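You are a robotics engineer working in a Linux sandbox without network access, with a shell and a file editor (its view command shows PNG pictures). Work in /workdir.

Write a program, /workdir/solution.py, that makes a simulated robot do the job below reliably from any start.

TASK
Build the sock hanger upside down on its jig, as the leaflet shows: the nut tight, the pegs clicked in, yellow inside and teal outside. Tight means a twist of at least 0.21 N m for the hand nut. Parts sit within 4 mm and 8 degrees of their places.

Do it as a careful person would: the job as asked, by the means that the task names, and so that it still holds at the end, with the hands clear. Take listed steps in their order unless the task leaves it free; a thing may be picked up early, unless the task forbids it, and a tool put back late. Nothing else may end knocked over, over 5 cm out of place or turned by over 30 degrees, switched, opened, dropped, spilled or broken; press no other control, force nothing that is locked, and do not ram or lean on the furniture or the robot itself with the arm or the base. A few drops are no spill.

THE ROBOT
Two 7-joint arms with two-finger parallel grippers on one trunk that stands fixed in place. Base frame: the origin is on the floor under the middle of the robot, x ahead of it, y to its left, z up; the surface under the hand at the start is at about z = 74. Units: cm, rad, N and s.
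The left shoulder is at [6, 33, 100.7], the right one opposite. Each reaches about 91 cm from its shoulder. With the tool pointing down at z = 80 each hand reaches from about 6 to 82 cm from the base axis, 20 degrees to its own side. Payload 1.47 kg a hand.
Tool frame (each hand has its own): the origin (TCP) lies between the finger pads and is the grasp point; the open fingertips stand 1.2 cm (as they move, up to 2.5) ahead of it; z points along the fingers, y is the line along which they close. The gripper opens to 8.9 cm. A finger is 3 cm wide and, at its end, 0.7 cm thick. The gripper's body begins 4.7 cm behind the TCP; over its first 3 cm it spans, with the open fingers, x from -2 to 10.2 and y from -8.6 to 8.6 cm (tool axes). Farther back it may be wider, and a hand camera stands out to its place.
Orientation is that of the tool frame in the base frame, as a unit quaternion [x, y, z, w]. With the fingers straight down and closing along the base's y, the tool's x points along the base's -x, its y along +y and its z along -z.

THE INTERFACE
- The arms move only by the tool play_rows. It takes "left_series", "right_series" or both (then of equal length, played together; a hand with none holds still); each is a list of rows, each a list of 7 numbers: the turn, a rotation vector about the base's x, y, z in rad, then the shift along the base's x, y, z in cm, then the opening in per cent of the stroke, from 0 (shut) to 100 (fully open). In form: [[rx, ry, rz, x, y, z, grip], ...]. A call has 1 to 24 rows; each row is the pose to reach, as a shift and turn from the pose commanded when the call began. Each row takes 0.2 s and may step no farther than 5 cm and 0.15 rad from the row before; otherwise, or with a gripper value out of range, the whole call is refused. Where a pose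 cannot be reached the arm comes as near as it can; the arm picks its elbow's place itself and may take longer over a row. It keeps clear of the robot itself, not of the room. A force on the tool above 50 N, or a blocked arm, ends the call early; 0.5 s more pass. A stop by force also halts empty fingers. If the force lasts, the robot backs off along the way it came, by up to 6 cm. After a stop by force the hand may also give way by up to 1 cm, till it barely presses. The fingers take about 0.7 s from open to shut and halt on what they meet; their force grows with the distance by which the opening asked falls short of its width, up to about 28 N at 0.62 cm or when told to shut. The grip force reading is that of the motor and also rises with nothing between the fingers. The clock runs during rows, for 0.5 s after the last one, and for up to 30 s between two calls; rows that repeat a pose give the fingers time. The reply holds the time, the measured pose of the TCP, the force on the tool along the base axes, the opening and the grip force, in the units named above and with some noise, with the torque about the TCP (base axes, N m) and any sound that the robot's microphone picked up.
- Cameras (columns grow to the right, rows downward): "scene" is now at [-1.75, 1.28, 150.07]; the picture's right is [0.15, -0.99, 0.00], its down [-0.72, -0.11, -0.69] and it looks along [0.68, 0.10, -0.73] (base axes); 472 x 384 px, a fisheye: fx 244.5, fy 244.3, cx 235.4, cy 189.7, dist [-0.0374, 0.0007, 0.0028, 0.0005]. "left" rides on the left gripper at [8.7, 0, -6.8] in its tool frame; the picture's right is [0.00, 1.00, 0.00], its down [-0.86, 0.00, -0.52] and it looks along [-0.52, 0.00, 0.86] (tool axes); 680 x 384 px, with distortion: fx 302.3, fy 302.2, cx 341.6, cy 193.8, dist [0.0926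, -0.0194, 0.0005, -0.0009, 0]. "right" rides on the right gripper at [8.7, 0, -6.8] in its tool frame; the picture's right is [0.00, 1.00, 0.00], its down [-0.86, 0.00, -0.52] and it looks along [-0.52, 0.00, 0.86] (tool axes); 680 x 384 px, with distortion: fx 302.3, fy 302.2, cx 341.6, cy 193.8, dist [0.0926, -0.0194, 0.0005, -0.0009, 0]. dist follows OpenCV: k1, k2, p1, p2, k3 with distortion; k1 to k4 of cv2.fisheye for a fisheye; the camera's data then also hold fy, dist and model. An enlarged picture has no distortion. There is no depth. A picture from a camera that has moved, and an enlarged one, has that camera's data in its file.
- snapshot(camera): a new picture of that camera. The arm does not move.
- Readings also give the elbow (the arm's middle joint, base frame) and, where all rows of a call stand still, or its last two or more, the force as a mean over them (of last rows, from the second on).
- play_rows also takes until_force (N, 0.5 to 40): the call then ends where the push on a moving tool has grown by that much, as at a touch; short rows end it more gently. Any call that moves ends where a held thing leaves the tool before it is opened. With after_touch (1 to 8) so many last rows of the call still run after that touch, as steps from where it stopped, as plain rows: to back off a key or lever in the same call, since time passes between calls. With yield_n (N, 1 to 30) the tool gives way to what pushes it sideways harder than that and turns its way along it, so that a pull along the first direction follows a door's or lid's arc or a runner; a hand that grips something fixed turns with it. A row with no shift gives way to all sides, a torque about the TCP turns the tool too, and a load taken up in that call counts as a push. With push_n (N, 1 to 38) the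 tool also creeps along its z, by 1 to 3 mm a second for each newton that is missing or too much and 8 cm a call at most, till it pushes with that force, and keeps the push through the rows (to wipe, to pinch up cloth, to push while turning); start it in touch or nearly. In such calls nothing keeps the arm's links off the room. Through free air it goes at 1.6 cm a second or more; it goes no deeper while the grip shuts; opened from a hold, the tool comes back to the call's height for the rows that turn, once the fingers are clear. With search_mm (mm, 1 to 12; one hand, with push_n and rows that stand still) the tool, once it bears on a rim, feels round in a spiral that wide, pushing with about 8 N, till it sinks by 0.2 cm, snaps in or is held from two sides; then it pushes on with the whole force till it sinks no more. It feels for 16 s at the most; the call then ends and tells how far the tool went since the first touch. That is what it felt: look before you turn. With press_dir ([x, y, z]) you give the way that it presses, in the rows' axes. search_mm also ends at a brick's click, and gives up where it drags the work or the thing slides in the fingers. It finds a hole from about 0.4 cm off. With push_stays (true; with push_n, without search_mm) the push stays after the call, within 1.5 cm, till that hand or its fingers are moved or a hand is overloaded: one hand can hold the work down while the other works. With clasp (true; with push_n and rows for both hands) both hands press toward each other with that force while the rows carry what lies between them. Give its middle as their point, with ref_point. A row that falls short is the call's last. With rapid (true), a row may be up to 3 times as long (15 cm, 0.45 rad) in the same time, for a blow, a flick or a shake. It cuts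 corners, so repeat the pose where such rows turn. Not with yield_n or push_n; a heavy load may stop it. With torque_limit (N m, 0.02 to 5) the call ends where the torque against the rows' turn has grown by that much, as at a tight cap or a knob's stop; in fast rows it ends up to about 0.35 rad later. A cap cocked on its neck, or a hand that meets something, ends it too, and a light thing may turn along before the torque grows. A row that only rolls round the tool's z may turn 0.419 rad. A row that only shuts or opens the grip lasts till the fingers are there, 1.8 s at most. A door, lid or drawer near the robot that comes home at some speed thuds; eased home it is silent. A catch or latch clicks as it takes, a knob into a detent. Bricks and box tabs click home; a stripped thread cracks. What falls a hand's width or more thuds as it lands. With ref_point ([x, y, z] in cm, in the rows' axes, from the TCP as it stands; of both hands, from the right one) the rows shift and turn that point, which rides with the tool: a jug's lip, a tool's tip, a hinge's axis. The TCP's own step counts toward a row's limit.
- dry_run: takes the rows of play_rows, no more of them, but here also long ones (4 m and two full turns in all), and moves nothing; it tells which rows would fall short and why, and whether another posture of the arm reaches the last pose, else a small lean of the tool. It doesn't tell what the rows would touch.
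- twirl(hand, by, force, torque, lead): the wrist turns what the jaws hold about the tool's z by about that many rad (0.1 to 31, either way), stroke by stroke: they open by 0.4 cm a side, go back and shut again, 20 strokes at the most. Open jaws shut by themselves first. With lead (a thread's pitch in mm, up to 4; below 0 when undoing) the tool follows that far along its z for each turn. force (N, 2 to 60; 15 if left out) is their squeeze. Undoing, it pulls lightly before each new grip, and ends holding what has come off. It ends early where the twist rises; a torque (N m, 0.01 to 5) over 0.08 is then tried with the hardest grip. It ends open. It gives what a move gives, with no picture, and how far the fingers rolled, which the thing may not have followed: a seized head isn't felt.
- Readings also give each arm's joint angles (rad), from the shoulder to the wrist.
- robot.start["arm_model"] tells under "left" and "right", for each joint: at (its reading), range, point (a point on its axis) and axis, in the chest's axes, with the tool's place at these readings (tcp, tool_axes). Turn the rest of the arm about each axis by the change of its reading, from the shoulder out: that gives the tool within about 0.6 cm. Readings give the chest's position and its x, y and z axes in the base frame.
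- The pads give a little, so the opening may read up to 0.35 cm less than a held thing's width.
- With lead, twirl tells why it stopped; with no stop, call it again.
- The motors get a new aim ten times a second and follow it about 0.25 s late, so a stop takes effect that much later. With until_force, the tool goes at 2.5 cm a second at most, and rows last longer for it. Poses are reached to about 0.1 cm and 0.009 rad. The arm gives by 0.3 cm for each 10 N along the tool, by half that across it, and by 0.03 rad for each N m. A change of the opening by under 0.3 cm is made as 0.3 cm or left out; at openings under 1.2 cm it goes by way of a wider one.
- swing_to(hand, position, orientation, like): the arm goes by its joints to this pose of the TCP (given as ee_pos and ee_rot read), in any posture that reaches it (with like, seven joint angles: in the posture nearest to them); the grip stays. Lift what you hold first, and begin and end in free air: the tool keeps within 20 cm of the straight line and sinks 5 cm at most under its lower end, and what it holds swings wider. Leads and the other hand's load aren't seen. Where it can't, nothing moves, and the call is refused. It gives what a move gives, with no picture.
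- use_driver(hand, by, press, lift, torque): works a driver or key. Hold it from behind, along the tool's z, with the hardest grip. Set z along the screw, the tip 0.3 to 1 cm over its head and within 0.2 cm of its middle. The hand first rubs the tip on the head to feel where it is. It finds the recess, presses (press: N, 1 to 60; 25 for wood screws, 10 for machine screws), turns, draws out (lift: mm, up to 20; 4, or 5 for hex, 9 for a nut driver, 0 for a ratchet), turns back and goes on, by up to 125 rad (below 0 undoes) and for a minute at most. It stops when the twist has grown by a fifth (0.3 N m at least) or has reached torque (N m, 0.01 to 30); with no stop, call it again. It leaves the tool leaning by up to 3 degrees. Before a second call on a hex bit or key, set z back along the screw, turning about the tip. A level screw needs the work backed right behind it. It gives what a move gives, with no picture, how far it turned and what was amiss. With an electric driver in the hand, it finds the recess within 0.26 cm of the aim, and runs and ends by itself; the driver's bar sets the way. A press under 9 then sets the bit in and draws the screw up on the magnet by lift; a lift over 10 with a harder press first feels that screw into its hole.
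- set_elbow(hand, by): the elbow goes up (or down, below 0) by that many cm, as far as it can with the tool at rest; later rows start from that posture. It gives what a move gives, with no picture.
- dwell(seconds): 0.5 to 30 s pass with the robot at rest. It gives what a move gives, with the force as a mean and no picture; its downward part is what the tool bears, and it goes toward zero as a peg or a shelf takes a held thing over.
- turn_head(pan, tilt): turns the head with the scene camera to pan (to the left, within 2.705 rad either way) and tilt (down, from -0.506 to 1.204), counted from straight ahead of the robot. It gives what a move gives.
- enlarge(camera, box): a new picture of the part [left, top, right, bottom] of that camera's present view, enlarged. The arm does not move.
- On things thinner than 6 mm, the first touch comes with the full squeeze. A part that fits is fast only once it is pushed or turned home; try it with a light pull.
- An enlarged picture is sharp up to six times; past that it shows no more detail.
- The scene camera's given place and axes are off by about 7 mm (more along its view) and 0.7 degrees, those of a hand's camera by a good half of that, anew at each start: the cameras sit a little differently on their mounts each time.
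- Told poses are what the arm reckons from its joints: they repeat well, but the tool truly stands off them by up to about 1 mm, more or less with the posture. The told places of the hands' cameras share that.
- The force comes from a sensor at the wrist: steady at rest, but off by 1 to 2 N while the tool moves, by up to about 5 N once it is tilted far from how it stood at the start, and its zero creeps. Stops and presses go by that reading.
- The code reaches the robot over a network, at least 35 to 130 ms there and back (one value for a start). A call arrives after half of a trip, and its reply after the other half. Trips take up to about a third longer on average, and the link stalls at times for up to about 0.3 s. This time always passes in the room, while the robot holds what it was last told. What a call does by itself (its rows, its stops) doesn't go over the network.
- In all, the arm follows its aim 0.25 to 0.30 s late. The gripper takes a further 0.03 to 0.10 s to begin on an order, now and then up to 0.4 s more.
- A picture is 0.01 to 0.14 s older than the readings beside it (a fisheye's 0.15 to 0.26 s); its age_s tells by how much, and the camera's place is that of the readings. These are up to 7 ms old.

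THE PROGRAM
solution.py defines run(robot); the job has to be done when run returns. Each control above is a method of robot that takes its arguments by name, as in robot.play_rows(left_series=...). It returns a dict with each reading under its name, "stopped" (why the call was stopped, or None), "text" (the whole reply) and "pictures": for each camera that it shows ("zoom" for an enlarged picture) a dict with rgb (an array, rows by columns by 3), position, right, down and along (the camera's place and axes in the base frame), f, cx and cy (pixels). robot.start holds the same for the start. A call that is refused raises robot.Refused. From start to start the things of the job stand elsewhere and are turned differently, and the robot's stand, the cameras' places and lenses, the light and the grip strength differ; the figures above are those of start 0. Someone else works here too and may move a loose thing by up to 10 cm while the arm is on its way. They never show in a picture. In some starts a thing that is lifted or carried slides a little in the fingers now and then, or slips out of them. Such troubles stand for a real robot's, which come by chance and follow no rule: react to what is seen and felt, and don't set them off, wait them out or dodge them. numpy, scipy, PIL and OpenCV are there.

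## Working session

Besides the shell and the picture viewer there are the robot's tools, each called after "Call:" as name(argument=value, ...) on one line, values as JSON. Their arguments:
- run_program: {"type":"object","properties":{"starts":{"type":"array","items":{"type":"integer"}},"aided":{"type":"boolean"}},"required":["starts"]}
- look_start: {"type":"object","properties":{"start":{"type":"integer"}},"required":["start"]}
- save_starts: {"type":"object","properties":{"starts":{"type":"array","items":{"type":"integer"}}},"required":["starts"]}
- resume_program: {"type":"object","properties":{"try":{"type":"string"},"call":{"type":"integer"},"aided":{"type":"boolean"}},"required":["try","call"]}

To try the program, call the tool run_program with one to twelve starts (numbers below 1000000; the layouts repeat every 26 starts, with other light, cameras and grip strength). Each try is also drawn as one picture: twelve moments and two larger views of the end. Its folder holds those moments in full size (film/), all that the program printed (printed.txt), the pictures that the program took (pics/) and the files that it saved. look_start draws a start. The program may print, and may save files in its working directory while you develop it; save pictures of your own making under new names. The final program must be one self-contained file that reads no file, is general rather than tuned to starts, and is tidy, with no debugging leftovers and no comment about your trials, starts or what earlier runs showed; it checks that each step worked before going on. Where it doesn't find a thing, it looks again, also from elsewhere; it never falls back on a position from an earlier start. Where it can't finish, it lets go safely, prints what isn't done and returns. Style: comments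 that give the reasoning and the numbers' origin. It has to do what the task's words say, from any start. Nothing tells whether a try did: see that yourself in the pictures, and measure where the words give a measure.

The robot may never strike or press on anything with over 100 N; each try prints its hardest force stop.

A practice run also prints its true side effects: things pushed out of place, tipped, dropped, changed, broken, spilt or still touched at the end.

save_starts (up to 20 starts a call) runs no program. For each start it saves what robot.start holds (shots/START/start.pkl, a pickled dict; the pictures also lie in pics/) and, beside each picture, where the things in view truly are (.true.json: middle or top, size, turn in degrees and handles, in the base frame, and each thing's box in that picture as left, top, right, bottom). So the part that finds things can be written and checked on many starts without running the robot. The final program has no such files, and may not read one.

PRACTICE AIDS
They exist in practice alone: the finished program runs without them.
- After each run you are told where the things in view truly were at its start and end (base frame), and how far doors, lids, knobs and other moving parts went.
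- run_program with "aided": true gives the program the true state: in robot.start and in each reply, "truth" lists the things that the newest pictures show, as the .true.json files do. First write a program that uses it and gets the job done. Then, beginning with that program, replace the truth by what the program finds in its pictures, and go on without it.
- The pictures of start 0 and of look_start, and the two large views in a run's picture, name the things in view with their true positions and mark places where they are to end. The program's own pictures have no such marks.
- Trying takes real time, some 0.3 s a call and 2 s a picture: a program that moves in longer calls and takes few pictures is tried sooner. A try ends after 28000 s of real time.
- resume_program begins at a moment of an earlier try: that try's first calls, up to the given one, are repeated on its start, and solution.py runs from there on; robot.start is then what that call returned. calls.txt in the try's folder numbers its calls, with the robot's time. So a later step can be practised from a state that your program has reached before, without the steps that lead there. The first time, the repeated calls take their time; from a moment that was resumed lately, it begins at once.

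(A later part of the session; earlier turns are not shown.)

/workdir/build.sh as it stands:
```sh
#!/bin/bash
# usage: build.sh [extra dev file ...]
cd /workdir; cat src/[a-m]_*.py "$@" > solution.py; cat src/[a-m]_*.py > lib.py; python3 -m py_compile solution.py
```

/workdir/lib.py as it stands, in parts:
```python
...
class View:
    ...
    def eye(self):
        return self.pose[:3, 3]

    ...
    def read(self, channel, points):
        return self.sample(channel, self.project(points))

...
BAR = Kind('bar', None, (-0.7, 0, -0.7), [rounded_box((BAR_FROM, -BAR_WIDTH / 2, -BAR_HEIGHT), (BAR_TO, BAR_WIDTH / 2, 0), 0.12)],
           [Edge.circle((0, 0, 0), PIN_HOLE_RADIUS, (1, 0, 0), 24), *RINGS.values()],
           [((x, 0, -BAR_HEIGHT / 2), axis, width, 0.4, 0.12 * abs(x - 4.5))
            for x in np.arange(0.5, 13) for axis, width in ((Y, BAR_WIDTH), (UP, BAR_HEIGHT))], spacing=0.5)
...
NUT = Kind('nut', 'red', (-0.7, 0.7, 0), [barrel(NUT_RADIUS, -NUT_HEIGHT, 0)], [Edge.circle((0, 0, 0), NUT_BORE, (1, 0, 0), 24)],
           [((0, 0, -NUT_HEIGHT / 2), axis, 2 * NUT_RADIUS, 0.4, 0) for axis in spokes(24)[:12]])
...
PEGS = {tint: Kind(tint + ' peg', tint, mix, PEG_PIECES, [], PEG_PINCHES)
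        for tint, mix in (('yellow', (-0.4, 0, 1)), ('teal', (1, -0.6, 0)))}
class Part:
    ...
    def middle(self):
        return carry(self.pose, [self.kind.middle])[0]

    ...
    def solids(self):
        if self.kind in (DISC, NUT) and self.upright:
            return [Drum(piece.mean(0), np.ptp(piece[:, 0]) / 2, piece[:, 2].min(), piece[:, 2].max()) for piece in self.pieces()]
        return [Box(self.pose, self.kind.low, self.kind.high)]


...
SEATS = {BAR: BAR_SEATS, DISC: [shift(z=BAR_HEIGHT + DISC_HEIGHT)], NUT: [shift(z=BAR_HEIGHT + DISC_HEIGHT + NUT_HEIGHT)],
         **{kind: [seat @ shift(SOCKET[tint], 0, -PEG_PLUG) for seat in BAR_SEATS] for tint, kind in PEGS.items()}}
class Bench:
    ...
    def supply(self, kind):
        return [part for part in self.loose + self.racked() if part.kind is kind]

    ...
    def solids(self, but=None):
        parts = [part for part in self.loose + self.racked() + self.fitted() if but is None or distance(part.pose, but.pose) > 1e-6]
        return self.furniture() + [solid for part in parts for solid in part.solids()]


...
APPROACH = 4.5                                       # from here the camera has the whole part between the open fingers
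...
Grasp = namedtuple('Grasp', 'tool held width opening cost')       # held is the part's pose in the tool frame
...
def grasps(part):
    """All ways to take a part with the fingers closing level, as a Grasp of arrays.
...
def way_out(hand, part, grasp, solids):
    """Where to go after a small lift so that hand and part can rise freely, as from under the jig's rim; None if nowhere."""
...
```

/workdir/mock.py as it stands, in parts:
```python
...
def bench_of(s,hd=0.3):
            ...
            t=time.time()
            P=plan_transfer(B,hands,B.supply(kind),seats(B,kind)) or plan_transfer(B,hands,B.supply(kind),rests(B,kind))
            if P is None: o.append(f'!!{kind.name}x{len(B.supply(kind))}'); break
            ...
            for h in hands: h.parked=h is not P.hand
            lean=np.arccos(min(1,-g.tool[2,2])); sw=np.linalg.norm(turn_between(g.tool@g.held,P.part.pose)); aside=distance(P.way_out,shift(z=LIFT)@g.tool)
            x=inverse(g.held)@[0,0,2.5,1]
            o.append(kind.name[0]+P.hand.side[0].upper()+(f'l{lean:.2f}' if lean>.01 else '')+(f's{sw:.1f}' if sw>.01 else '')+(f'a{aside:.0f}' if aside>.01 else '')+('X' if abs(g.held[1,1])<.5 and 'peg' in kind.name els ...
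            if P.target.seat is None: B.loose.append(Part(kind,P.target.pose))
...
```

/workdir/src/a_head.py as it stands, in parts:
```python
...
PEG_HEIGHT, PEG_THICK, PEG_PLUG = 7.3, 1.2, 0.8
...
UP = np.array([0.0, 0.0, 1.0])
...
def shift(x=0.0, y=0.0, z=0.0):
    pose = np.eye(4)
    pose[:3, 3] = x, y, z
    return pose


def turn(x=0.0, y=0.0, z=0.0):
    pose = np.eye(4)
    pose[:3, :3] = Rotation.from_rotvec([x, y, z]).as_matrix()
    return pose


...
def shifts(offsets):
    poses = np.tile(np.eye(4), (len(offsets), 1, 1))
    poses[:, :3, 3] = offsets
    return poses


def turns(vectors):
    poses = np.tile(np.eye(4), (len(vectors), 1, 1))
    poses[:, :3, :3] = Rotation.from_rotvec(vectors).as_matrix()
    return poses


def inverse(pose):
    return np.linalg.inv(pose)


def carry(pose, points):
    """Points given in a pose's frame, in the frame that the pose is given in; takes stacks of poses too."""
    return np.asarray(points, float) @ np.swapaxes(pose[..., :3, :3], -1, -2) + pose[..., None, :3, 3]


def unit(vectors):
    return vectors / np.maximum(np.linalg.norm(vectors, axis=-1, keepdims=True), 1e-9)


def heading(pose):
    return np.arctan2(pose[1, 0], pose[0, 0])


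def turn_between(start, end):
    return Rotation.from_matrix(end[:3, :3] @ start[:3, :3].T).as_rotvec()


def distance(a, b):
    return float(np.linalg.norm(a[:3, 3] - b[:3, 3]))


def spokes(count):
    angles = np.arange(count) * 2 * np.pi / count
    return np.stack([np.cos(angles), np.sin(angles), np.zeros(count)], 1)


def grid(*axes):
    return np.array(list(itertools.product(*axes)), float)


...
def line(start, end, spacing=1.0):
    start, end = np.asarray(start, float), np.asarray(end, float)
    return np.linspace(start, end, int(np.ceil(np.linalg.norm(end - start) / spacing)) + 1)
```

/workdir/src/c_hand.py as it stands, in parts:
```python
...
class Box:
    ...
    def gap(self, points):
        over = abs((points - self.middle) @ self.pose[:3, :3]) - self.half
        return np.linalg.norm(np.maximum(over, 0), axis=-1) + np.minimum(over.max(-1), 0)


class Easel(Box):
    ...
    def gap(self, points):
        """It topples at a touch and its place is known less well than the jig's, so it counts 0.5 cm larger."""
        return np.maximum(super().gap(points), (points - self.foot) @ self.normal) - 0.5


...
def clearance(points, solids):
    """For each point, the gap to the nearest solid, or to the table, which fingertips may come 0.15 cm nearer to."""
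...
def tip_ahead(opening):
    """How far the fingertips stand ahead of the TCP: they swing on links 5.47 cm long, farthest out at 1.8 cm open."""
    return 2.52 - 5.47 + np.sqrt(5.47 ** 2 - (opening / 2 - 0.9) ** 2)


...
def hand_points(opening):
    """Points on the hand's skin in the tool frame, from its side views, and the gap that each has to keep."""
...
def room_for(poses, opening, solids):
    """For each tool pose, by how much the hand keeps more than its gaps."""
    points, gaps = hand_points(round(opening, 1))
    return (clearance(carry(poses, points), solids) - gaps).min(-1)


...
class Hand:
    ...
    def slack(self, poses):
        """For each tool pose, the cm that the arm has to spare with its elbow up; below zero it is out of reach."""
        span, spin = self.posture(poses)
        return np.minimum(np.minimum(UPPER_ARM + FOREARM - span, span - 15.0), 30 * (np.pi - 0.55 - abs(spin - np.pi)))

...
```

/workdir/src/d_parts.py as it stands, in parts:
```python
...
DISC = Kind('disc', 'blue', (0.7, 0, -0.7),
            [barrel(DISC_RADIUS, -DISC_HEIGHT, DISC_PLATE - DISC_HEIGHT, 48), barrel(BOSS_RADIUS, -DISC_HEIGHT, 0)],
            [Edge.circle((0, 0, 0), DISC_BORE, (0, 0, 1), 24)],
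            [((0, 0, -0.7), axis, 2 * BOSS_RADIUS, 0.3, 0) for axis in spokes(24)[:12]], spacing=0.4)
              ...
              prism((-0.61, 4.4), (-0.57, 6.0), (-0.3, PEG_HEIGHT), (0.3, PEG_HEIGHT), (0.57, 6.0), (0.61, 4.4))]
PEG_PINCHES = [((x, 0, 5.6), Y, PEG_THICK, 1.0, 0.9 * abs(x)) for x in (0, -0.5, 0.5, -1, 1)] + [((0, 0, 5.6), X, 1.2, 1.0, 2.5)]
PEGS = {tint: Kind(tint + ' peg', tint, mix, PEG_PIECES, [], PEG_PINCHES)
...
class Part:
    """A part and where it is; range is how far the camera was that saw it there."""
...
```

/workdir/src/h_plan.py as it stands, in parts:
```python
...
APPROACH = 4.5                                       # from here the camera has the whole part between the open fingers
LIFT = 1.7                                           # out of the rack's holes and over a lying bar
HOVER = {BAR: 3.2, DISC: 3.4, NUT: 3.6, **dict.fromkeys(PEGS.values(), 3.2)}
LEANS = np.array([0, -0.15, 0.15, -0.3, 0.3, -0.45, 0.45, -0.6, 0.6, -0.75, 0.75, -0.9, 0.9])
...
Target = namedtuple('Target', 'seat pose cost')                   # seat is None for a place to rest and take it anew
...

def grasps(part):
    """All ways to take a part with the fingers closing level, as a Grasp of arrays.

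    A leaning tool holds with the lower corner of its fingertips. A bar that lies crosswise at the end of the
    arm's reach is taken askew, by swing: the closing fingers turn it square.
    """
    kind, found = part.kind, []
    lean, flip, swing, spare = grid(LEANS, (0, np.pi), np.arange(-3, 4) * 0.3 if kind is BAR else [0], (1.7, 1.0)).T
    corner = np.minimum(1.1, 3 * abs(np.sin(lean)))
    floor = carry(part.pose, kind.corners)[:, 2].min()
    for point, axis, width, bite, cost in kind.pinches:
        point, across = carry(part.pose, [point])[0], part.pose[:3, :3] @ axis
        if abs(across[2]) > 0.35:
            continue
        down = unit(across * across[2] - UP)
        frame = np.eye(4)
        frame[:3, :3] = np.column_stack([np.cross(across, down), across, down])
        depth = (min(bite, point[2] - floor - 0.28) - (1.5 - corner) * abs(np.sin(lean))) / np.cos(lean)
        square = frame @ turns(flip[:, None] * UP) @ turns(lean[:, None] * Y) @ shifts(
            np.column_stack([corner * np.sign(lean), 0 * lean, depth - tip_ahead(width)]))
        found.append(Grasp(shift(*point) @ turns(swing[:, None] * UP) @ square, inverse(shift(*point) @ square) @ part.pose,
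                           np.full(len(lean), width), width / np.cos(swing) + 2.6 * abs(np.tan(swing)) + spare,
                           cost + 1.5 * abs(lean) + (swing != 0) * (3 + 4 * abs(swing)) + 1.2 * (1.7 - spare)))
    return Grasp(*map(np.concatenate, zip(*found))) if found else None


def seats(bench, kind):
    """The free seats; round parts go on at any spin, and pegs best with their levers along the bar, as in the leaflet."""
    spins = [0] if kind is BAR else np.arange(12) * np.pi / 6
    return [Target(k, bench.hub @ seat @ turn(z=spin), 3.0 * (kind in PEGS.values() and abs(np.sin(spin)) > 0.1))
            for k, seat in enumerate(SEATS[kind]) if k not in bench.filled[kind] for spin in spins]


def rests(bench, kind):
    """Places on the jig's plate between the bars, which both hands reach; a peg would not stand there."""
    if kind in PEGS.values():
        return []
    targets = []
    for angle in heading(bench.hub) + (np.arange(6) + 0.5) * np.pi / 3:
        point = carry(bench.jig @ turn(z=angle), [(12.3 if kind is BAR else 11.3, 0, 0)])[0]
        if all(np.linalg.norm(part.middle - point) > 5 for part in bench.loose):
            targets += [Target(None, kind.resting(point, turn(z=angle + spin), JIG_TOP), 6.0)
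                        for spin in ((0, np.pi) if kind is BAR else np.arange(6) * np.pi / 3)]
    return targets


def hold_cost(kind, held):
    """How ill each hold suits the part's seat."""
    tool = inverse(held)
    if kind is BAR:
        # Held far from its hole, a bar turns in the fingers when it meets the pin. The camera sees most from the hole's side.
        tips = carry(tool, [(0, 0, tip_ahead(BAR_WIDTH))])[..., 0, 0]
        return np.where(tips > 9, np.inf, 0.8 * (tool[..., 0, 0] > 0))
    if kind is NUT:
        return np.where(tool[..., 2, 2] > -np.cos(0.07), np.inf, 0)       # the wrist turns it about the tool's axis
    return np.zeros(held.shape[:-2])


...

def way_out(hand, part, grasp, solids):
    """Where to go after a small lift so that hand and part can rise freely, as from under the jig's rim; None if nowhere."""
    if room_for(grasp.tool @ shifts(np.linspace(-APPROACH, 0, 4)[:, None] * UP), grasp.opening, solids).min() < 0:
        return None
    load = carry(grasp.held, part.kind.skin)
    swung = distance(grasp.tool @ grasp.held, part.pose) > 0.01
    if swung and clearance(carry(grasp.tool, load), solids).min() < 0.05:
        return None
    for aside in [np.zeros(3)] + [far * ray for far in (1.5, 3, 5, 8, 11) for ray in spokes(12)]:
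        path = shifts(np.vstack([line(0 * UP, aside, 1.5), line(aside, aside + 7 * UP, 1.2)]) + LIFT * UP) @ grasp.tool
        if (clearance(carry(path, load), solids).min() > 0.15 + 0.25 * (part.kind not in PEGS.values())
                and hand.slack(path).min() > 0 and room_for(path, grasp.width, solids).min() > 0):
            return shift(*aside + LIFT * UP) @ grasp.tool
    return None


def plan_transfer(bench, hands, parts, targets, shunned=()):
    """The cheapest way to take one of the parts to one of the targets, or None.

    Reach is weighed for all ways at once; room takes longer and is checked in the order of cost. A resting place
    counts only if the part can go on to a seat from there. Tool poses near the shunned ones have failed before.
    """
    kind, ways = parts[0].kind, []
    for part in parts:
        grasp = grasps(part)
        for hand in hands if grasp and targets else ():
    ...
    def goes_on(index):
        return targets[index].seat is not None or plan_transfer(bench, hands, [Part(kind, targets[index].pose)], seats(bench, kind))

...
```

View /workdir/my/m.png

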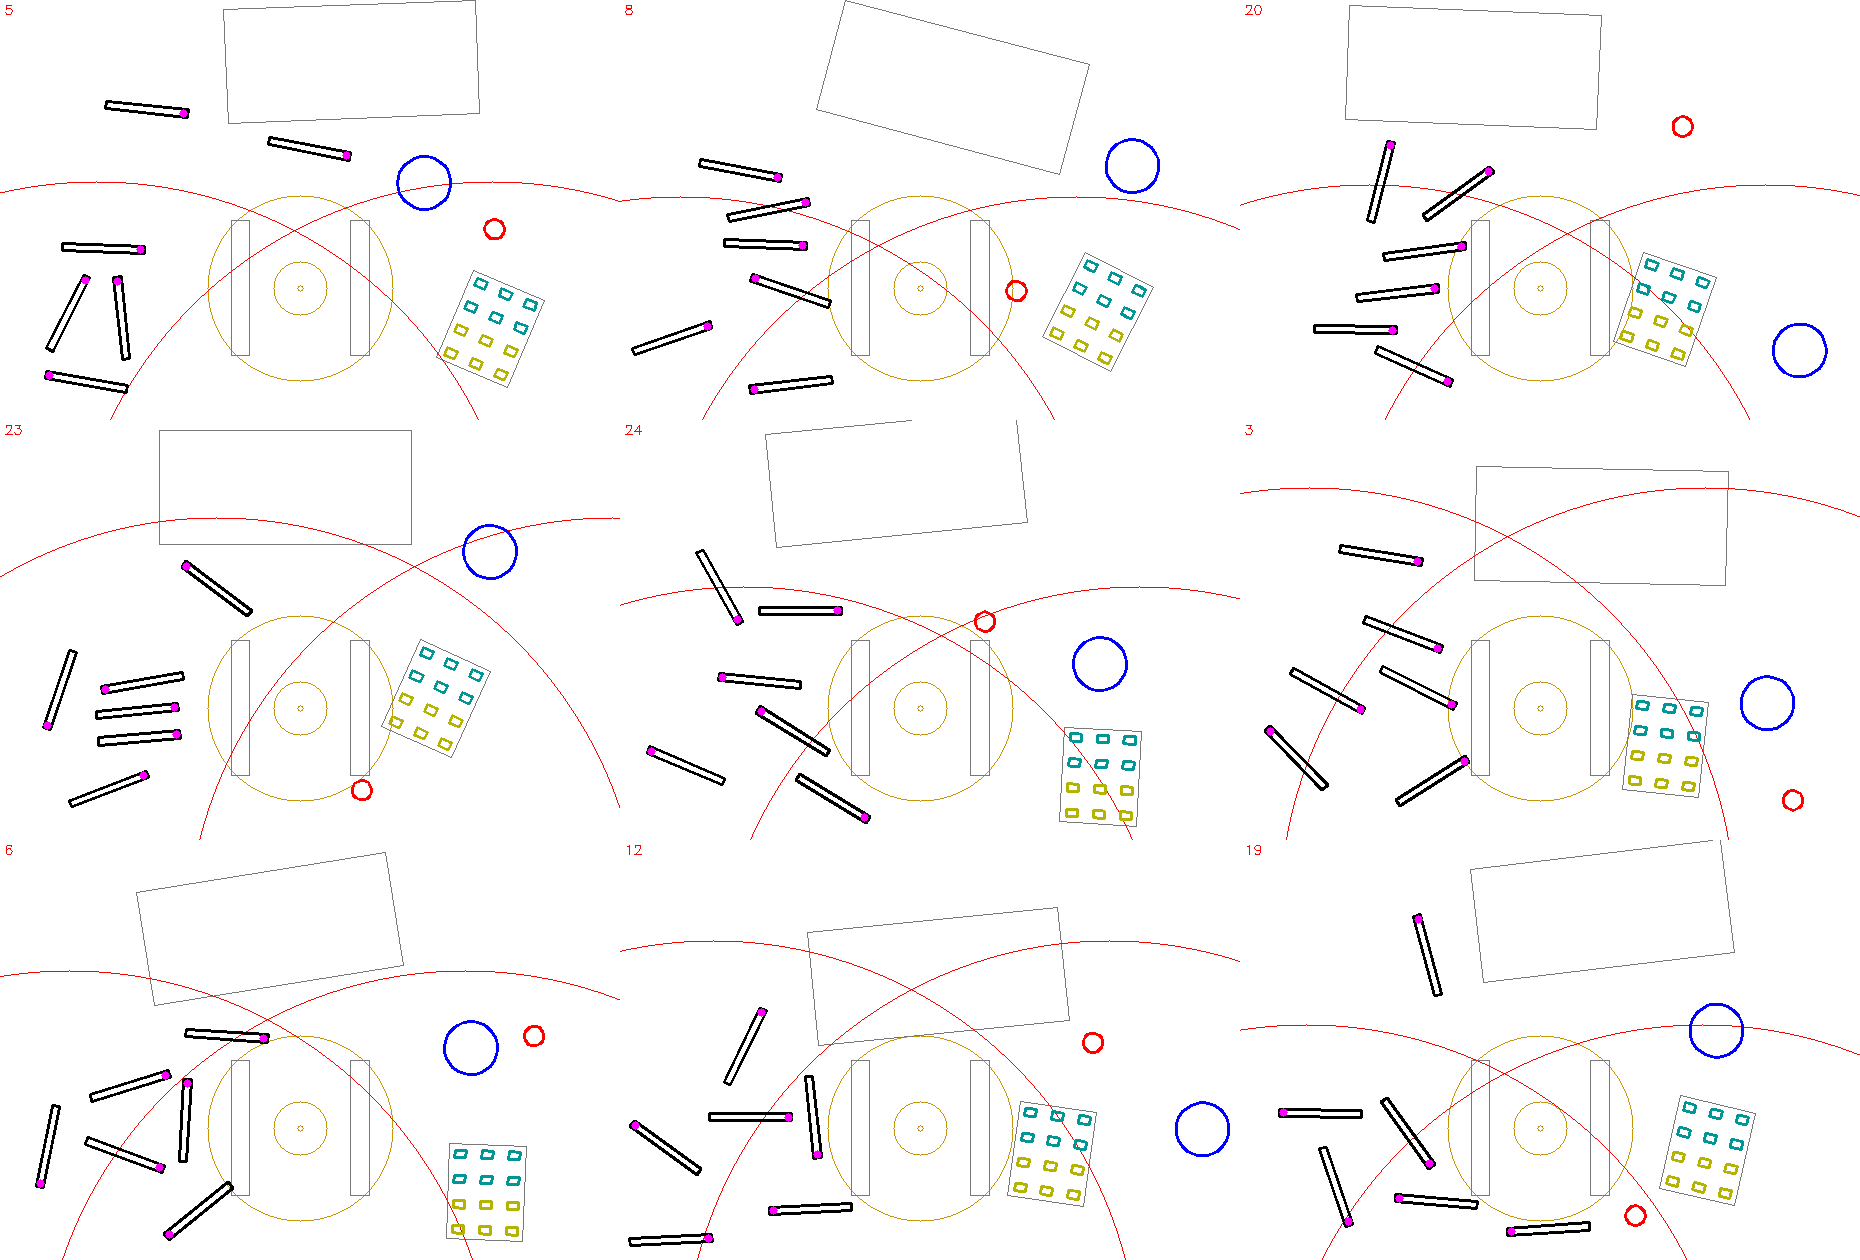

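```bash
cd /workdir && cat > why.py <<'EOF'
from mock import *
def why(s,kind,rel,n=6,keep=False):
    hands,B=bench_of(s,0.3+s)
    part=min(B.supply(kind),key=lambda p:np.linalg.norm(p.middle[:2]-B.jig[:2,3]-rel))
    for k in SEATS:
        if k is kind: break
        B.filled[k]=set(range(len(SEATS[k]))); B.loose=[p for p in B.loose if p.kind is not k]
    if 'peg' in kind.name: B.slots=[(q,m) for q,m in B.slots if distance(B.rack@q,part.pose)<1e-6 or (m=='teal' and kind.tint=='yellow')]
    G=grasps(part); S=B.solids(but=part); out=[]
    for h in hands:
        sl=np.min([h.slack(t) for t in (G.tool,G.tool@shift(z=-APPROACH),shift(z=8)@G.tool)],0)
        for k in np.flatnonzero(sl>.5):
            g=Grasp(*(f[k] for f in G)); P=g.tool@shifts(np.linspace(-APPROACH,0,4)[:,None]*UP)
            out.append((room_for(P,g.opening,S).min(),h,g,P,sl[k]))
    out.sort(key=lambda o:-o[0]); print(s,kind.name,'r',np.linalg.norm(part.middle[:2]-B.jig[:2,3]).round(1),len(out),sum(o[0]>0 for o in out))
    for r,h,g,P,sl in out[:n]:
        pts,gaps=hand_points(round(g.opening,1)); W=carry(P,pts); c=np.array([(so.gap(W)-gaps).min() for so in S]); j=c.argmin(); q=pts[(S[j].gap(W)-gaps).min(0).argmin()]
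        print('  ',h.side,'room %.2f slack %.1f'%(r,sl),'z',g.tool[:3,2].round(2),'x',g.tool[:3,0].round(2),'open %.1f'%g.opening,'solid',j,type(S[j]).__name__,c[j].round(2),q.round(1),'out',way_out(h,part,g,S) is not None,'swing %.1f'%np.linalg.norm(turn_between(g.tool@g.held,part.pose)), (inverse(g.held)@[0,0,2.5,1])[0].round(1))
if __name__=='__main__':
    why(8,NUT,(0,0));why(24,NUT,(0,0));why(5,BAR,(23,-2),12);why(20,PEGS['teal'],(0,0));why(23,PEGS['yellow'],(0,0))
EOF
python3 why.py
```

```text
8 nut r 16.1 558 2
   right room 0.22 slack 15.5 z [-0.05  0.43 -0.9 ] x [-0.11  0.89  0.43] open 4.9 solid 0 Drum 0.22 [1.5 2.6 1.3] out False swing 0.0 1.1
   right room 0.18 slack 15.5 z [-0.05  0.43 -0.9 ] x [-0.11  0.89  0.43] open 4.2 solid 0 Drum 0.18 [ 1.5  2.2 -0.1] out False swing 0.0 1.1
   right room -0.16 slack 16.7 z [ 0.02  0.15 -0.99] x [0.14 0.98 0.15] open 4.2 solid 0 Drum -0.16 [1.5 2.2 1.4] out False swing 0.0 0.5
   right room -0.18 slack 10.4 z [-0.21  0.52 -0.83] x [-0.31  0.77  0.56] open 4.9 solid 10 Box -0.18 [-2.3 -5.2 -6.2] out False swing 0.0 1.0
   right room -0.18 slack 10.4 z [-0.21  0.52 -0.83] x [-0.31  0.77  0.56] open 4.2 solid 10 Box -0.18 [-2.3 -5.2 -6.2] out False swing 0.0 1.0
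   right room -0.25 slack 16.7 z [ 0.02  0.15 -0.99] x [0.14 0.98 0.15] open 4.9 solid 0 Drum -0.25 [ 1.5 -2.6  1.3] out False swing 0.0 0.5
24 nut r 18.0 424 0
   right room -0.14 slack 1.9 z [ 0.  0. -1.] x [ 0.86 -0.52  0.  ] open 4.9 solid 0 Drum -0.14 [-2.1 -2.2 -4.7] out False swing 0.0 -0.0
   right room -0.14 slack 1.9 z [ 0.  0. -1.] x [ 0.86 -0.52  0.  ] open 4.2 solid 0 Drum -0.14 [-2.1 -2.2 -4.7] out False swing 0.0 -0.0
   right room -0.46 slack 1.9 z [ 0.  0. -1.] x [-0.86  0.52  0.  ] open 4.9 solid 19 Box -0.46 [ 9.5 -1.3 -6.2] out False swing 0.0 0.0
   right room -0.46 slack 1.9 z [ 0.  0. -1.] x [-0.86  0.52  0.  ] open 4.2 solid 19 Box -0.46 [ 9.5 -1.3 -6.2] out False swing 0.0 0.0
   right room -0.48 slack 6.9 z [ 0.01  0.78 -0.62] x [0.01 0.62 0.78] open 4.2 solid 4 Box -0.48 [ 0.9 -3.4  0.2] out False swing 0.0 -0.4
   right room -0.48 slack 6.9 z [ 0.01  0.68 -0.73] x [-0.01 -0.73 -0.68] open 4.2 solid 4 Box -0.48 [0.9 3.4 1.4] out False swing 0.0 -0.5
5 bar r 23.3 318 29
   left room 0.31 slack 0.6 z [ 0.31 -0.72 -0.62] x [ 0.25 -0.57  0.78] open 4.2 solid 0 Drum 0.36 [-0.9  6.9 -4.7] out False swing 0.6 9.7
   left room 0.31 slack 0.7 z [ 0.31 -0.72 -0.62] x [ 0.25 -0.57  0.78] open 4.2 solid 3 Easel 0.32 [-1.5 -2.9  2.4] out False swing 0.6 10.7
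   right room 0.30 slack 2.2 z [ 0.27  0.5  -0.83] x [0.39 0.73 0.56] open 3.8 solid 0 Drum 0.3 [-0.9 -6.7 -4.6] out False swing 0.3 1.5
   right room 0.29 slack 3.7 z [ 0.32  0.6  -0.73] x [0.35 0.64 0.68] open 3.8 solid 0 Drum 0.32 [ 0.9 -6.7 -4.6] out False swing 0.3 1.4
   right room 0.28 slack 4.8 z [ 0.37  0.69 -0.62] x [0.29 0.55 0.78] open 3.8 solid 0 Drum 0.3 [ 0.9 -6.7 -4.6] out False swing 0.3 1.3
   right room 0.26 slack 2.2 z [ 0.27  0.5  -0.83] x [0.39 0.73 0.56] open 3.1 solid 0 Drum 0.57 [-0.9 -6.5 -4.4] out False swing 0.3 1.5
   right room 0.26 slack 1.8 z [ 0.27  0.5  -0.83] x [0.39 0.73 0.56] open 3.1 solid 0 Drum 0.28 [-0.9 -6.5 -4.4] out False swing 0.3 2.5
   right room 0.25 slack 1.9 z [ 0.39  0.2  -0.9 ] x [0.8  0.41 0.43] open 6.9 solid 0 Drum 0.25 [-2.3 -5.2 -6.2] out False swing 0.9 3.6
   right room 0.25 slack 1.9 z [ 0.39  0.2  -0.9 ] x [0.8  0.41 0.43] open 6.2 solid 0 Drum 0.25 [-2.3 -5.2 -6.2] out False swing 0.9 3.6
   right room 0.25 slack 3.7 z [ 0.32  0.6  -0.73] x [0.35 0.64 0.68] open 3.1 solid 0 Drum 0.59 [ 0.9 -6.5 -4.4] out False swing 0.3 1.4
   right room 0.25 slack 3.3 z [ 0.32  0.6  -0.73] x [0.35 0.64 0.68] open 3.1 solid 0 Drum 0.27 [-0.9 -6.5 -4.4] out False swing 0.3 2.4
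   right room 0.25 slack 4.8 z [ 0.37  0.69 -0.62] x [0.29 0.55 0.78] open 3.1 solid 0 Drum 0.56 [ 0.9 -6.5 -4.4] out False swing 0.3 1.3
20 teal peg r 17.2 350 17
   left room 0.30 slack 1.5 z [-0.05 -0.14 -0.99] x [ 0.32  0.93 -0.15] open 2.2 solid 10 Box 0.3 [ 1.5 -1.9  1.5] out True swing 0.0 1.6
   left room 0.30 slack 1.5 z [-0.05 -0.14 -0.99] x [-0.32 -0.93  0.15] open 2.2 solid 10 Box 0.3 [-1.5  1.9  1.5] out True swing 0.0 1.6
   right room 0.30 slack 11.6 z [-0.05 -0.14 -0.99] x [ 0.32  0.93 -0.15] open 2.2 solid 10 Box 0.3 [ 1.5 -1.9  1.5] out True swing 0.0 1.6
   right room 0.28 slack 14.0 z [ 0.  0. -1.] x [0.33 0.95 0.  ] open 2.2 solid 10 Box 0.28 [ 1.5 -1.9  2.5] out True swing 0.0 1.0
   left room 0.26 slack 2.8 z [-0.1  -0.28 -0.96] x [ 0.31  0.9  -0.3 ] open 2.2 solid 10 Box 0.26 [ 1.5 -1.9  1.5] out True swing 0.0 2.1
   left room 0.26 slack 2.8 z [-0.1  -0.28 -0.96] x [-0.31 -0.9   0.3 ] open 2.2 solid 10 Box 0.26 [-1.5  1.9  1.5] out True swing 0.0 2.1
23 yellow peg r 16.2 472 0
   left room -0.40 slack 12.1 z [-0.12 -0.27 -0.96] x [ 0.39  0.87 -0.3 ] open 2.2 solid 13 Box -0.4 [ 1.5 -1.9  2.5] out False swing 0.0 2.1
   left room -0.40 slack 24.0 z [-0.12 -0.27 -0.96] x [-0.39 -0.87  0.3 ] open 2.2 solid 13 Box -0.4 [-1.5  1.9  2.5] out False swing 0.0 2.1
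   right room -0.40 slack 12.6 z [-0.12 -0.27 -0.96] x [ 0.39  0.87 -0.3 ] open 2.2 solid 13 Box -0.4 [ 1.5 -1.9  2.5] out False swing 0.0 2.1
   left room -0.45 slack 13.6 z [-0.18 -0.4  -0.9 ] x [ 0.37  0.82 -0.43] open 2.2 solid 13 Box -0.45 [ 1.5 -1.9  2.5] out False swing 0.0 2.4
   left room -0.45 slack 23.5 z [-0.18 -0.4  -0.9 ] x [-0.37 -0.82  0.43] open 2.2 solid 13 Box -0.45 [-1.5  1.9  2.5] out False swing 0.0 2.4
   right room -0.45 slack 8.5 z [-0.18 -0.4  -0.9 ] x [ 0.37  0.82 -0.43] open 2.2 solid 13 Box -0.45 [ 1.5 -1.9  2.5] out False swing 0.0 2.4
```

```bash
cd /workdir && python3 - <<'EOF'
p='src/h_plan.py'; s=open(p).read()
old=s[s.index("def grasps(part):"):s.index("def rests(bench, kind):")]
new='''def grasps(part):
    """All ways to take a part with the fingers closing level, as a Grasp of arrays.

    A leaning tool holds with the lower corner of its fingertips. Beside the jig's rim or at the end of the arm's reach
    a part is held off the pads' middle (by side), or taken askew (by swing), so that the closing fingers turn it square.
    """
    kind, found = part.kind, []
    swings = [0] if kind in (DISC, NUT) else np.array([0, -0.15, 0.15, -0.3, 0.3, -0.45, 0.45, -0.6, 0.6, -0.9, 0.9])
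    ways = grid(LEANS, (0, np.pi), swings, (1.7, 1.0), [0] if kind is BAR else np.arange(-3, 4) * 0.42)
    floor = carry(part.pose, kind.corners)[:, 2].min()
    for point, axis, width, bite, cost in kind.pinches:
        point, across = carry(part.pose, [point])[0], part.pose[:3, :3] @ axis
        if abs(across[2]) > 0.35:
            continue
        down = unit(across * across[2] - UP)
        frame = np.eye(4)
        frame[:3, :3] = np.column_stack([np.cross(across, down), across, down])
        # Where the pinched point lies on the 3 cm wide pad: off its middle, and in from its tip.
        off = np.clip(3 * np.sin(ways[:, 0]), -1.0, 1.0) + ways[:, 4]
        depth = (min(bite, point[2] - floor - 0.28) - 1.5 * abs(np.sin(ways[:, 0])) + off * np.sin(ways[:, 0])) / np.cos(ways[:, 0])
        fits = (abs(off) < 1.3) & (depth > 0.08)
        lean, flip, swing, spare, side = ways[fits].T
        square = frame @ turns(flip[:, None] * UP) @ turns(lean[:, None] * Y) @ shifts(
            np.column_stack([off[fits], 0 * lean, depth[fits] - tip_ahead(width)]))
        found.append(Grasp(shift(*point) @ turns(swing[:, None] * UP) @ square, inverse(shift(*point) @ square) @ part.pose,
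                           np.full(len(lean), width), width / np.cos(swing) + 2.4 * abs(np.tan(swing)) + spare,
                           cost + 1.5 * abs(lean) + (swing != 0) * (2 + 4 * abs(swing)) + 1.2 * (1.7 - spare) + 1.5 * abs(side)))
    return Grasp(*map(np.concatenate, zip(*found))) if found else None


def seats(bench, kind, shoulder):
    """The free seats. Round parts go on at any spin, and pegs best with their levers along the bar, as in the leaflet.

    Those far from the shoulder are filled first, while there is still a choice among the parts.
    """
    targets = []
    for k, seat in enumerate(SEATS[kind]):
        for spin in ([0] if kind is BAR else np.arange(12) * np.pi / 6) if k not in bench.filled[kind] else ():
            pose = bench.hub @ seat @ turn(z=spin)
            far = max(0, np.linalg.norm((carry(pose, [kind.middle])[0] - shoulder)[:2]) - 64)
            targets.append(Target(k, pose, 5.0 * (kind in PEGS.values() and abs(np.sin(spin)) > 0.1) - 0.2 * far))
    return targets


'''
s=s.replace(old,new)
s=s.replace("""        return np.where(tool[..., 2, 2] > -np.cos(0.07), np.inf, 0)       # the wrist turns it about the tool's axis
""","""        # The wrist turns it about the tool's axis.
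        return np.where((tool[..., 2, 2] > -np.cos(0.07)) | (np.linalg.norm(held[..., :2, 3], axis=-1) > 0.4), np.inf, 0)
""")
old=s[s.index("def way_out("):s.index("def plan_transfer")]
new='''def way_out(hand, part, grasp, solids):
    """The poses by which hand and part get to where they can rise freely, as from under the jig's rim; None if there are none."""
    if room_for(grasp.tool @ shifts(np.linspace(-APPROACH, 0, 4)[:, None] * UP), grasp.opening, solids).min() < 0:
        return None
    load = carry(grasp.tool @ grasp.held, part.kind.skin)
    racked = part.kind in PEGS.values() and part.upright
    first = UP * (PEG_PLUG + 0.25 if racked else 0.3)
    gap = clearance(load + first, solids).min()
    if gap < 0.1 and np.linalg.norm(turn_between(grasp.tool @ grasp.held, part.pose)) > 0.01:
        return None
    backs = [-far * grasp.tool[:3, 2] for far in (3, 6, 9)]
    for aside in [UP] + backs + [far * ray + rise * UP for far in (1.5, 3, 5, 8, 11) for rise in (1.5, 3.5) for ray in spokes(12)]:
        offsets = first + np.vstack([line(0 * UP, aside, 1.0), line(aside, aside + 8 * UP, 1.2)])
        path = shifts(offsets) @ grasp.tool
        if (clearance(load + offsets[:, None], solids).min() > min(gap - 0.02, 0.35) and hand.slack(path).min() > 0
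                and room_for(path, grasp.width, solids).min() > 0):
            return [shift(*first) @ grasp.tool, shift(*first + aside) @ grasp.tool]
    return None


def nearest_shoulder(hands, parts):
    return min((hand.shoulder for hand in hands), key=lambda shoulder: sum(np.linalg.norm(part.middle - shoulder) for part in parts))


'''
s=s.replace(old,new)
s=s.replace("[Part(kind, targets[index].pose)], seats(bench, kind))","[Part(kind, targets[index].pose)], seats(bench, kind, bench.jig[:3, 3]))")
s=s.replace("LIFT = 1.7                                           # out of the rack's holes and over a lying bar\n","")
open(p,'w').write(s)
p='src/d_parts.py'; s=open(p).read()
s=s.replace("PEG_PINCHES = [((x, 0, 5.6), Y, PEG_THICK, 1.0, 0.9 * abs(x)) for x in (0, -0.5, 0.5, -1, 1)] + [((0, 0, 5.6), X, 1.2, 1.0, 2.5)]",
"PEG_PINCHES = [((0, 0, 5.6), Y, PEG_THICK, 1.0, 0), ((0, 0, 4.9), Y, PEG_THICK, 1.0, 1.5), ((0, 0, 5.6), X, 1.2, 1.0, 6)]")
open(p,'w').write(s)
p='mock.py'; s=open(p).read()
s=s.replace("seats(B,kind))","seats(B,kind,nearest_shoulder(hands,B.supply(kind))))").replace("aside=distance(P.way_out,shift(z=LIFT)@g.tool)","aside=np.linalg.norm((P.way_out[1]-g.tool)[:2,3])")
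s=s.replace("'*' if P.target.cost else ''","'*' if 'peg' in kind.name and abs(np.sin(heading(P.target.pose)-heading(B.hub)-P.target.seat*np.pi/3))>.1 else ''")
open(p,'w').write(s)
EOF
./build.sh; (python3 mock.py $(seq 0 2 25) > my/a.txt 2>&1 &  python3 mock.py $(seq 1 2 25) > my/b.txt 2>&1; wait); cat my/a.txt my/b.txt | sort -n
```

```text
0 bL bL bL bL bLl0.15 bL dRl0.30 nR yR(8s) yR(5s) yR(3s) yR yR yR tRl0.15(6s) tRl0.15(4s) tR tR tR tR 37s
1 bL bLa2 bL bL bR bRl0.45 dR nR yR(8s) yR(5s) yR(4s) yR yR yR tR(7s) tR(5s) tR tR tR tRl0.15 39s
2 bL bLl0.15a1 bL bL bL bRl0.75s0.3a3 dRl0.30 nR yRl0.45(6s) yLl0.15(5s) yLl0.30 yLl0.45 yR yR tLl0.45(5s) tLl0.60(4s) tLl0.75 tR tR tR 36s
3 bL bLa2 bLa3 bL bLl0.45 bL dR nR yR(7s) yR(5s) yR(3s) yR yL yL tL(8s) tLl0.15(5s) tLl0.15(3s) tR tR tRl0.15 40s
4 bL bL bL bL bL bL dR nR yR(9s) yR(6s) yR(4s) yR yR yR tR(8s) tR(7s) tR(4s) tR tR tLl0.15 47s
5 bLl0.15 bLl0.15 bL bL bLl0.75s0.9 bRl0.75s0.1>rest bL dRl0.15 nR yRl0.15(6s) yRl0.30(4s) yR yR yR yR tRl0.45(5s) tRl0.45(4s) tR tR tR tR 31s
6 bRa2 bL bL bLa2 bL bLl0.60s0.4a3 dR nR yR(6s) yR(4s) yR yR yR yR tR(5s) tR(4s) tR tR tR tR 33s
7 bRa2 bRl0.60 bL bL bLl0.15 bLl0.60 dR nR yRl0.15(7s) yRl0.15(5s) yR yR yR yR tRl0.45(6s) tRl0.45(4s) tR tR tR tR 32s
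8 bR bLl0.45 bL bLa2 bLl0.30 bLl0.75s0.6 dRl0.45 nRl0.45a3>rest nR yRl0.15(5s) yRl0.15(4s) yR yR yR yR tRl0.45(5s) tRl0.45(3s) tR tR tR tR 27s
9 bL bL bL bL bLl0.45s0.4 dLl0.15 nL yL(9s) yL(6s) yL(4s) yL yL yL tL(8s) tL(6s) tL(4s) tL tL tL 45s
10 bL bL bL bL bL bR dR nR yR(8s) yR(6s) yR(4s) yR yR yR tL(8s) tL(5s) tL(3s) tL tLl0.15 tR 42s
11 bL bL bL bL bRl0.75s0.1a2 bLs0.4a2 dR nR yR(7s) yR(5s) yR(3s) yR yR yR tRl0.30(7s) tRl0.15(5s) tR(3s) tR tR tR 40s
12 bL bL bL bLl0.15 bLl0.30 bLl0.75s0.9a3(4s) dR nR yR(8s) yR(5s) yR(3s) yR yR yR tR(7s) tR(6s) tL(4s) tLl0.30 tR tRl0.15 47s
13 bLl0.15 bL bR bL bLl0.75 bLl0.75s0.3 dRl0.30 nR yRl0.30(7s) yRl0.30(5s) yR yR yR yR tRl0.45(5s) tRl0.45(4s) tRl0.30 tR tR tR 34s
14 bRl0.15 bR bRl0.60 bRl0.60 bL bLl0.75>rest bRl0.15 dRl0.15 nRl0.15a0>rest nR yR(6s) yR(4s) yR yR yR yR tRl0.30(5s) tRl0.15(4s) tR tR tR tR 31s
15 bL bL bL bL bRl0.75s0.1a3(4s) bLl0.60s0.9a2(4s) dR nR yR(6s) yR(4s) yR yR yR yR tR(6s) tR(4s) tR tR tR tR 41s
16 bR bL bL bL bL bRl0.60 dR nR yR(7s) yR(5s) yR yR yR yR tRl0.15(6s) tR(4s) tR tR tR tR 35s
17 bL bL bL bL bLl0.75 bLl0.30s0.3a3 dLl0.45 nR yRl0.30(9s) yRl0.15(6s) yR(4s) yR yR yR tL(9s) tL(7s) tL(4s) tL tL tL 51s
18 bLl0.15a2 bL bL bLl0.60 bLl0.30 bLl0.30s0.9a5 dRl0.15 nR yRl0.45(7s) yRl0.45(5s) yRl0.45(3s) yR yR yR tRl0.75(6s) tRl0.60(4s) tRl0.60 tR tR tR 35s
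19 bR bRl0.30 bLl0.30 bL bLl0.75 bLl0.75s0.6a5 dRl0.15 nR yRl0.15(6s) yR(4s) yR yR yR yR tRl0.45(5s) tRl0.15(4s) tRl0.30 tR tR tR 33s
20 bL bL bL bLa3 bLl0.30 bLl0.15s0.9a2 dR nRl0.75>rest nR yRl0.45(8s) yL(6s) yLl0.15(4s) yLl0.30 yLl0.15a2 yLl0.15a2 tLl0.60(6s) tLl0.75(4s) tRl0.45 tR tR tRl0.15 38s
21 bRa2 bR bRl0.45 bLl0.15 bL bLl0.15s0.9a5 dRl0.45 nR yRl0.15(5s) yR(4s) yR yR yR yR tRl0.45(5s) tRl0.15(3s) tRl0.30 tR tR tR 28s
22 bL bL bL bL bL bLl0.60 dR nR yR(5s) yR(4s) yR yRl0.15 yRl0.45 yRl0.45 tR(6s) tR(4s) tR tR tR tR 30s
23 bL bL bL bL bL bL dR nRl0.60a3>rest nR yL(9s) yL(6s) yL(4s) yL yLl0.15 yLs0.3a1 tL(8s) tL(6s) tL(4s) tL tL tL 49s
24 bL bL bL bL bLl0.15 bLl0.30 dR nR>rest nR yRl0.30(7s) yL(5s) yLl0.15 yLl0.15 yLl0.30 yR tRl0.45(6s) tLl0.15(4s) tLl0.30 tLl0.45 tR tR 36s
25 bL bL bL bRa3 bLl0.45 bLl0.45 dR nR yR(8s) yR(5s) yR(3s) yR yR yR tRl0.15(7s) tRl0.15(5s) tR tR tR tR 39s
```

```bash
cd /workdir && python3 - <<'EOF'
import pickle,numpy as np
L=pickle.load(open('/workdir/runs/013_start0/log.pkl','rb'))
for i,(n,k,r) in enumerate(L):
    if n=='snapshot':
        T=r.get('truth'); T=T['things'] if isinstance(T,dict) else T
        print(i,list(r.keys())[:8],[(t['name'][-3:],t['centre'],t['yaw']) for t in T if 'arm' in t['name'] or 'hub' in t['name']])
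    elif n=='play_rows' and 'right_series' in k: print(i,len(k['right_series']),r['right_ft_torque'],r['right_contact_force'],round(r['right_joint angles'][6],2),r['right_grip_width'],(r['stopped'] or '')[:90], r.get("right joints allow a turn about the tool's z of"))
print({k:v for k,v in L[-1][2].items() if k not in('text','truth','pictures')})
print({k:(v if k!='rgb' else v.shape) for k,v in [r for n,k,r in L if n=='snapshot'][-1]['pictures']['right'].items()})
EOF
```

```text
3 ['stopped', 'text', 'taken', 'truth', 'pictures'] [('arm', [58.7, 3.3, 82.4], 30.0), ('arm', [51.1, 7.8, 82.4], 90.0), ('arm', [58.6, -5.6, 82.4], -30.0), ('arm', [43.3, -5.4, 82.4], -149.0), ('arm', [50.9, -9.9, 82.4], -89.0), ('arm', [43.4, 3.4, 82.4], 151.0)]
6 4 [-0.11, -0.01, 0.02] [0.6, -1.1, -0.8] 1.04 3.23  [2.094, -4.538]
7 2 [0.01, 0.03, 0.0] [0.2, 0.0, -0.4] 1.04 4.25  [2.094, -4.538]
8 ['stopped', 'text', 'taken', 'truth', 'pictures'] [('arm', [58.7, 3.3, 82.4], 30.0), ('arm', [51.0, 7.8, 82.4], 91.0), ('arm', [58.5, -5.6, 82.4], -30.0), ('arm', [43.2, -5.3, 82.4], -150.0), ('arm', [50.8, -9.8, 82.4], -90.0), ('arm', [43.3, 3.5, 82.4], 150.0)]
9 10 [-0.04, -0.02, 0.0] [-0.1, 0.3, -0.3] -2.44 4.25  [5.934, -0.698]
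10 2 [0.02, 0.02, 0.0] [0.2, 0.0, -0.2] -2.43 3.23  [5.934, -0.698]
11 10 [-0.01, 0.0, 0.03] [-0.5, -0.1, -0.3] 1.05 3.23  [2.094, -4.538]
12 2 [0.02, 0.01, 0.0] [0.1, -0.1, -0.3] 1.05 4.16  [2.094, -4.538]
13 10 [0.02, -0.02, 0.0] [-0.1, -0.1, -0.3] -2.44 4.16  [5.934, -0.698]
14 2 [-0.01, 0.05, 0.0] [0.8, 0.0, 0.0] -2.44 3.28  [5.934, -0.698]
15 10 [0.03, 0.01, 0.01] [-0.4, -0.4, -0.1] 1.05 3.28  [2.094, -4.538]
16 2 [0.01, -0.01, 0.0] [-0.1, -0.1, 0.2] 1.05 4.16  [2.094, -4.538]
17 10 [-0.06, 0.01, 0.0] [0.1, 0.4, -0.2] -2.45 4.16  [5.934, -0.698]
18 2 [-0.03, -0.01, 0.0] [0.1, -1.1, 0.2] -2.44 3.28  [5.934, -0.698]
19 10 [-0.04, 0.03, 0.03] [-1.2, 0.0, 0.0] 1.05 3.28  [2.094, -4.538]
20 2 [-0.02, 0.0, 0.0] [0.0, 0.2, -0.3] 1.04 4.16  [2.094, -4.538]
21 ['stopped', 'text', 'taken', 'truth', 'pictures'] [('arm', [58.7, 3.3, 82.4], 30.0), ('arm', [51.0, 7.8, 82.4], 91.0), ('arm', [58.6, -5.6, 82.4], -31.0), ('arm', [43.3, -5.3, 82.4], -150.0), ('arm', [50.8, -9.8, 82.4], -91.0), ('arm', [43.4, 3.5, 82.4], 151.0)]
22 10 [-0.04, -0.02, 0.0] [-0.2, 0.3, -0.2] -2.44 4.16  [5.934, -0.698]
23 2 [0.01, -0.04, 0.0] [-0.4, -0.3, 0.0] -2.44 3.28  [5.934, -0.698]
24 10 [-0.04, -0.02, 0.01] [-0.2, -1.2, 0.5] 1.05 3.28  [2.094, -4.538]
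25 2 [-0.01, 0.0, 0.0] [0.0, 0.0, -0.3] 1.05 4.2  [2.094, -4.538]
26 10 [-0.01, -0.03, 0.0] [-0.2, 0.1, -0.3] -2.44 4.2  [5.934, -0.698]
27 2 [-0.07, -0.02, 0.0] [0.0, -2.0, 0.3] -2.44 3.28  [5.934, -0.698]
28 10 [-0.04, 0.01, 0.04] [0.6, -0.1, 1.4] 1.05 3.28  [2.094, -4.538]
29 2 [-0.01, -0.01, 0.0] [0.0, 0.1, -0.1] 1.05 4.2  [2.094, -4.538]
30 10 [-0.01, 0.0, 0.01] [0.1, 0.0, -0.1] -2.44 4.2  [5.934, -0.698]
31 2 [0.02, -0.01, 0.01] [0.0, -0.1, -0.1] -2.44 3.32  [5.934, -0.698]
32 10 [-0.02, 0.02, 0.01] [-0.1, -0.1, -0.3] 1.05 3.32  [2.094, -4.538]
33 2 [-0.01, 0.0, 0.0] [0.0, 0.0, -0.3] 1.05 4.2  [2.094, -4.538]
34 ['stopped', 'text', 'taken', 'truth', 'pictures'] [('arm', [58.7, 3.3, 82.4], 30.0), ('arm', [51.0, 7.8, 82.4], 91.0), ('arm', [58.5, -5.6, 82.4], -31.0), ('arm', [43.2, -5.3, 82.4], -150.0), ('arm', [50.8, -9.8, 82.4], -90.0), ('arm', [43.4, 3.5, 82.4], 150.0)]
35 10 [0.03, 0.0, 0.0] [0.0, -0.3, -0.1] -2.44 4.2  [5.934, -0.698]
36 2 [-0.05, 0.0, 0.01] [0.0, -1.0, 0.1] -2.44 3.32  [5.934, -0.698]
37 10 [0.02, -0.03, 0.02] [-0.5, -0.3, 0.1] 1.05 3.32  [2.094, -4.538]
38 2 [0.02, 0.0, 0.0] [0.0, -0.2, 0.0] 1.05 4.2  [2.094, -4.538]
39 10 [0.01, 0.0, 0.0] [0.1, -0.1, -0.1] -2.44 4.2  [5.934, -0.698]
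40 2 [-0.03, 0.01, 0.0] [0.2, -0.3, -0.1] -2.44 3.32  [5.934, -0.698]
41 10 [-0.04, 0.12, 0.03] [-1.4, -0.5, 3.2] 1.06 3.32  [2.094, -4.538]
42 2 [-0.03, -0.04, 0.0] [-0.3, 0.1, -0.1] 1.05 4.2  [2.094, -4.538]
43 10 [-0.04, -0.01, 0.0] [-0.1, 0.2, -0.2] -2.43 4.2  [5.934, -0.698]
44 2 [-0.11, 0.01, 0.01] [-0.1, -0.9, 0.2] -2.43 3.32  [5.934, -0.698]
45 10 [-0.02, -0.13, 0.04] [-1.4, 0.9, 2.4] 1.05 3.32  [2.094, -4.538]
46 2 [-0.03, 0.01, 0.0] [0.0, 0.2, -0.1] 1.05 4.2  [2.094, -4.538]
47 ['stopped', 'text', 'taken', 'truth', 'pictures'] [('arm', [58.7, 3.3, 82.4], 30.0), ('arm', [51.0, 7.9, 82.4], 91.0), ('arm', [58.5, -5.6, 82.4], -31.0), ('arm', [43.2, -5.3, 82.4], -149.0), ('arm', [50.9, -9.8, 82.4], -90.0), ('arm', [43.4, 3.5, 82.4], 150.0)]
48 10 [0.0, 0.02, 0.0] [0.1, 0.0, 0.0] -2.44 4.2  [5.934, -0.698]
49 2 [0.0, -0.02, 0.01] [-0.2, -0.2, -0.1] -2.43 3.32  [5.934, -0.698]
50 10 [-0.02, -0.04, -0.19] [0.7, 0.4, 0.0] -0.68 3.28 stopped in row 6 (right hand): the torque grew by the amount asked; the commanded pose is  [4.014, -2.618]
51 ['stopped', 'text', 'taken', 'truth', 'pictures'] [('arm', [58.6, 3.4, 82.4], 30.0), ('arm', [51.0, 7.9, 82.4], 91.0), ('arm', [58.5, -5.5, 82.4], -31.0), ('arm', [43.3, -5.3, 82.4], -149.0), ('arm', [50.9, -9.8, 82.4], -89.0), ('arm', [43.3, 3.5, 82.4], 151.0)]
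52 4 [0.01, 0.02, 0.22] [-0.6, -1.3, 2.4] -0.62 3.28  [4.014, -2.618]
53 4 [-0.03, 0.02, 0.34] [-3.1, -2.2, 3.5] -0.54 3.28  [3.84, -2.793]
54 ['stopped', 'text', 'taken', 'truth', 'pictures'] [('arm', [58.7, 3.4, 82.4], 30.0), ('arm', [51.1, 7.9, 82.4], 91.0), ('arm', [58.5, -5.5, 82.4], -31.0), ('arm', [43.3, -5.2, 82.4], -150.0), ('arm', [50.8, -9.7, 82.4], -90.0), ('arm', [43.4, 3.6, 82.4], 150.0)]
55 2 [-0.03, -0.01, 0.0] [-0.1, 0.2, -0.2] -0.54 4.4  [3.84, -2.793]
56 3 [-0.03, -0.03, 0.0] [-0.3, 0.2, -0.1] -0.49 4.4  [3.84, -2.793]
57 ['stopped', 'text', 'taken', 'truth', 'pictures'] [('arm', [58.7, 3.3, 82.4], 30.0), ('arm', [51.0, 7.9, 82.4], 90.0), ('arm', [58.4, -5.6, 82.4], -31.0), ('arm', [43.2, -5.2, 82.4], -150.0), ('arm', [50.8, -9.8, 82.4], -90.0), ('arm', [43.4, 3.6, 82.4], 150.0)]
{'stopped': None, 't': 305.2, 'left_ee_pos': [35.05, 47.96, 102.04], 'left_ee_rot': [-0.682, 0.731, -0.002, 0.002], 'left_contact_force': [0.1, -0.4, 0.8], 'left_ft_torque': [0.07, 0.02, 0.0], 'left_grip_width': 3.23, 'left_grasp_force': 0.0, 'left_joint angles': [0.225, -0.634, -0.55, 2.361, -0.321, 1.346, -1.799], 'left_elbow': [-6.79, 38.71, 127.0], 'right_ee_pos': [51.01, -0.94, 92.55], 'right_ee_rot': [0.915, 0.404, -0.001, 0.0], 'right_contact_force': [-0.4, 0.2, 0.0], 'right_ft_torque': [-0.04, -0.05, 0.0], 'right_grip_width': 4.4, 'right_grasp_force': 0.0, 'right_joint angles': [1.398, 0.471, -0.927, 1.747, 0.414, 1.133, -0.489], 'right_elbow': [12.9, -17.81, 125.41], "left joints allow a turn about the tool's z of": [2.269, -6.283], 'chest position': [0.0, -0.02, 100.71], 'chest axes': [[1.0, 0.0, 0.0001], [0.0, 1.0, 0.0], [-0.0001, 0.0, 1.0]], 'head pan, tilt': [0.15, 0.815]}
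{'position': array([56.81,  5.43, 99.41]), 'right': array([ 0.7391, -0.6736, -0.0016]), 'down': array([-0.5756, -0.6329,  0.5179]), 'along': array([-0.3499, -0.3818, -0.8554]), 'f': 302.3, 'cx': 341.6, 'cy': 193.8, 'fy': 302.2, 'dist': array([ 0.0926, -0.0194,  0.0005, -0.0009,  0.    ]), 'model': 'radial', 'age_s': 0.028, 'rgb': (384, 680, 3)}
```

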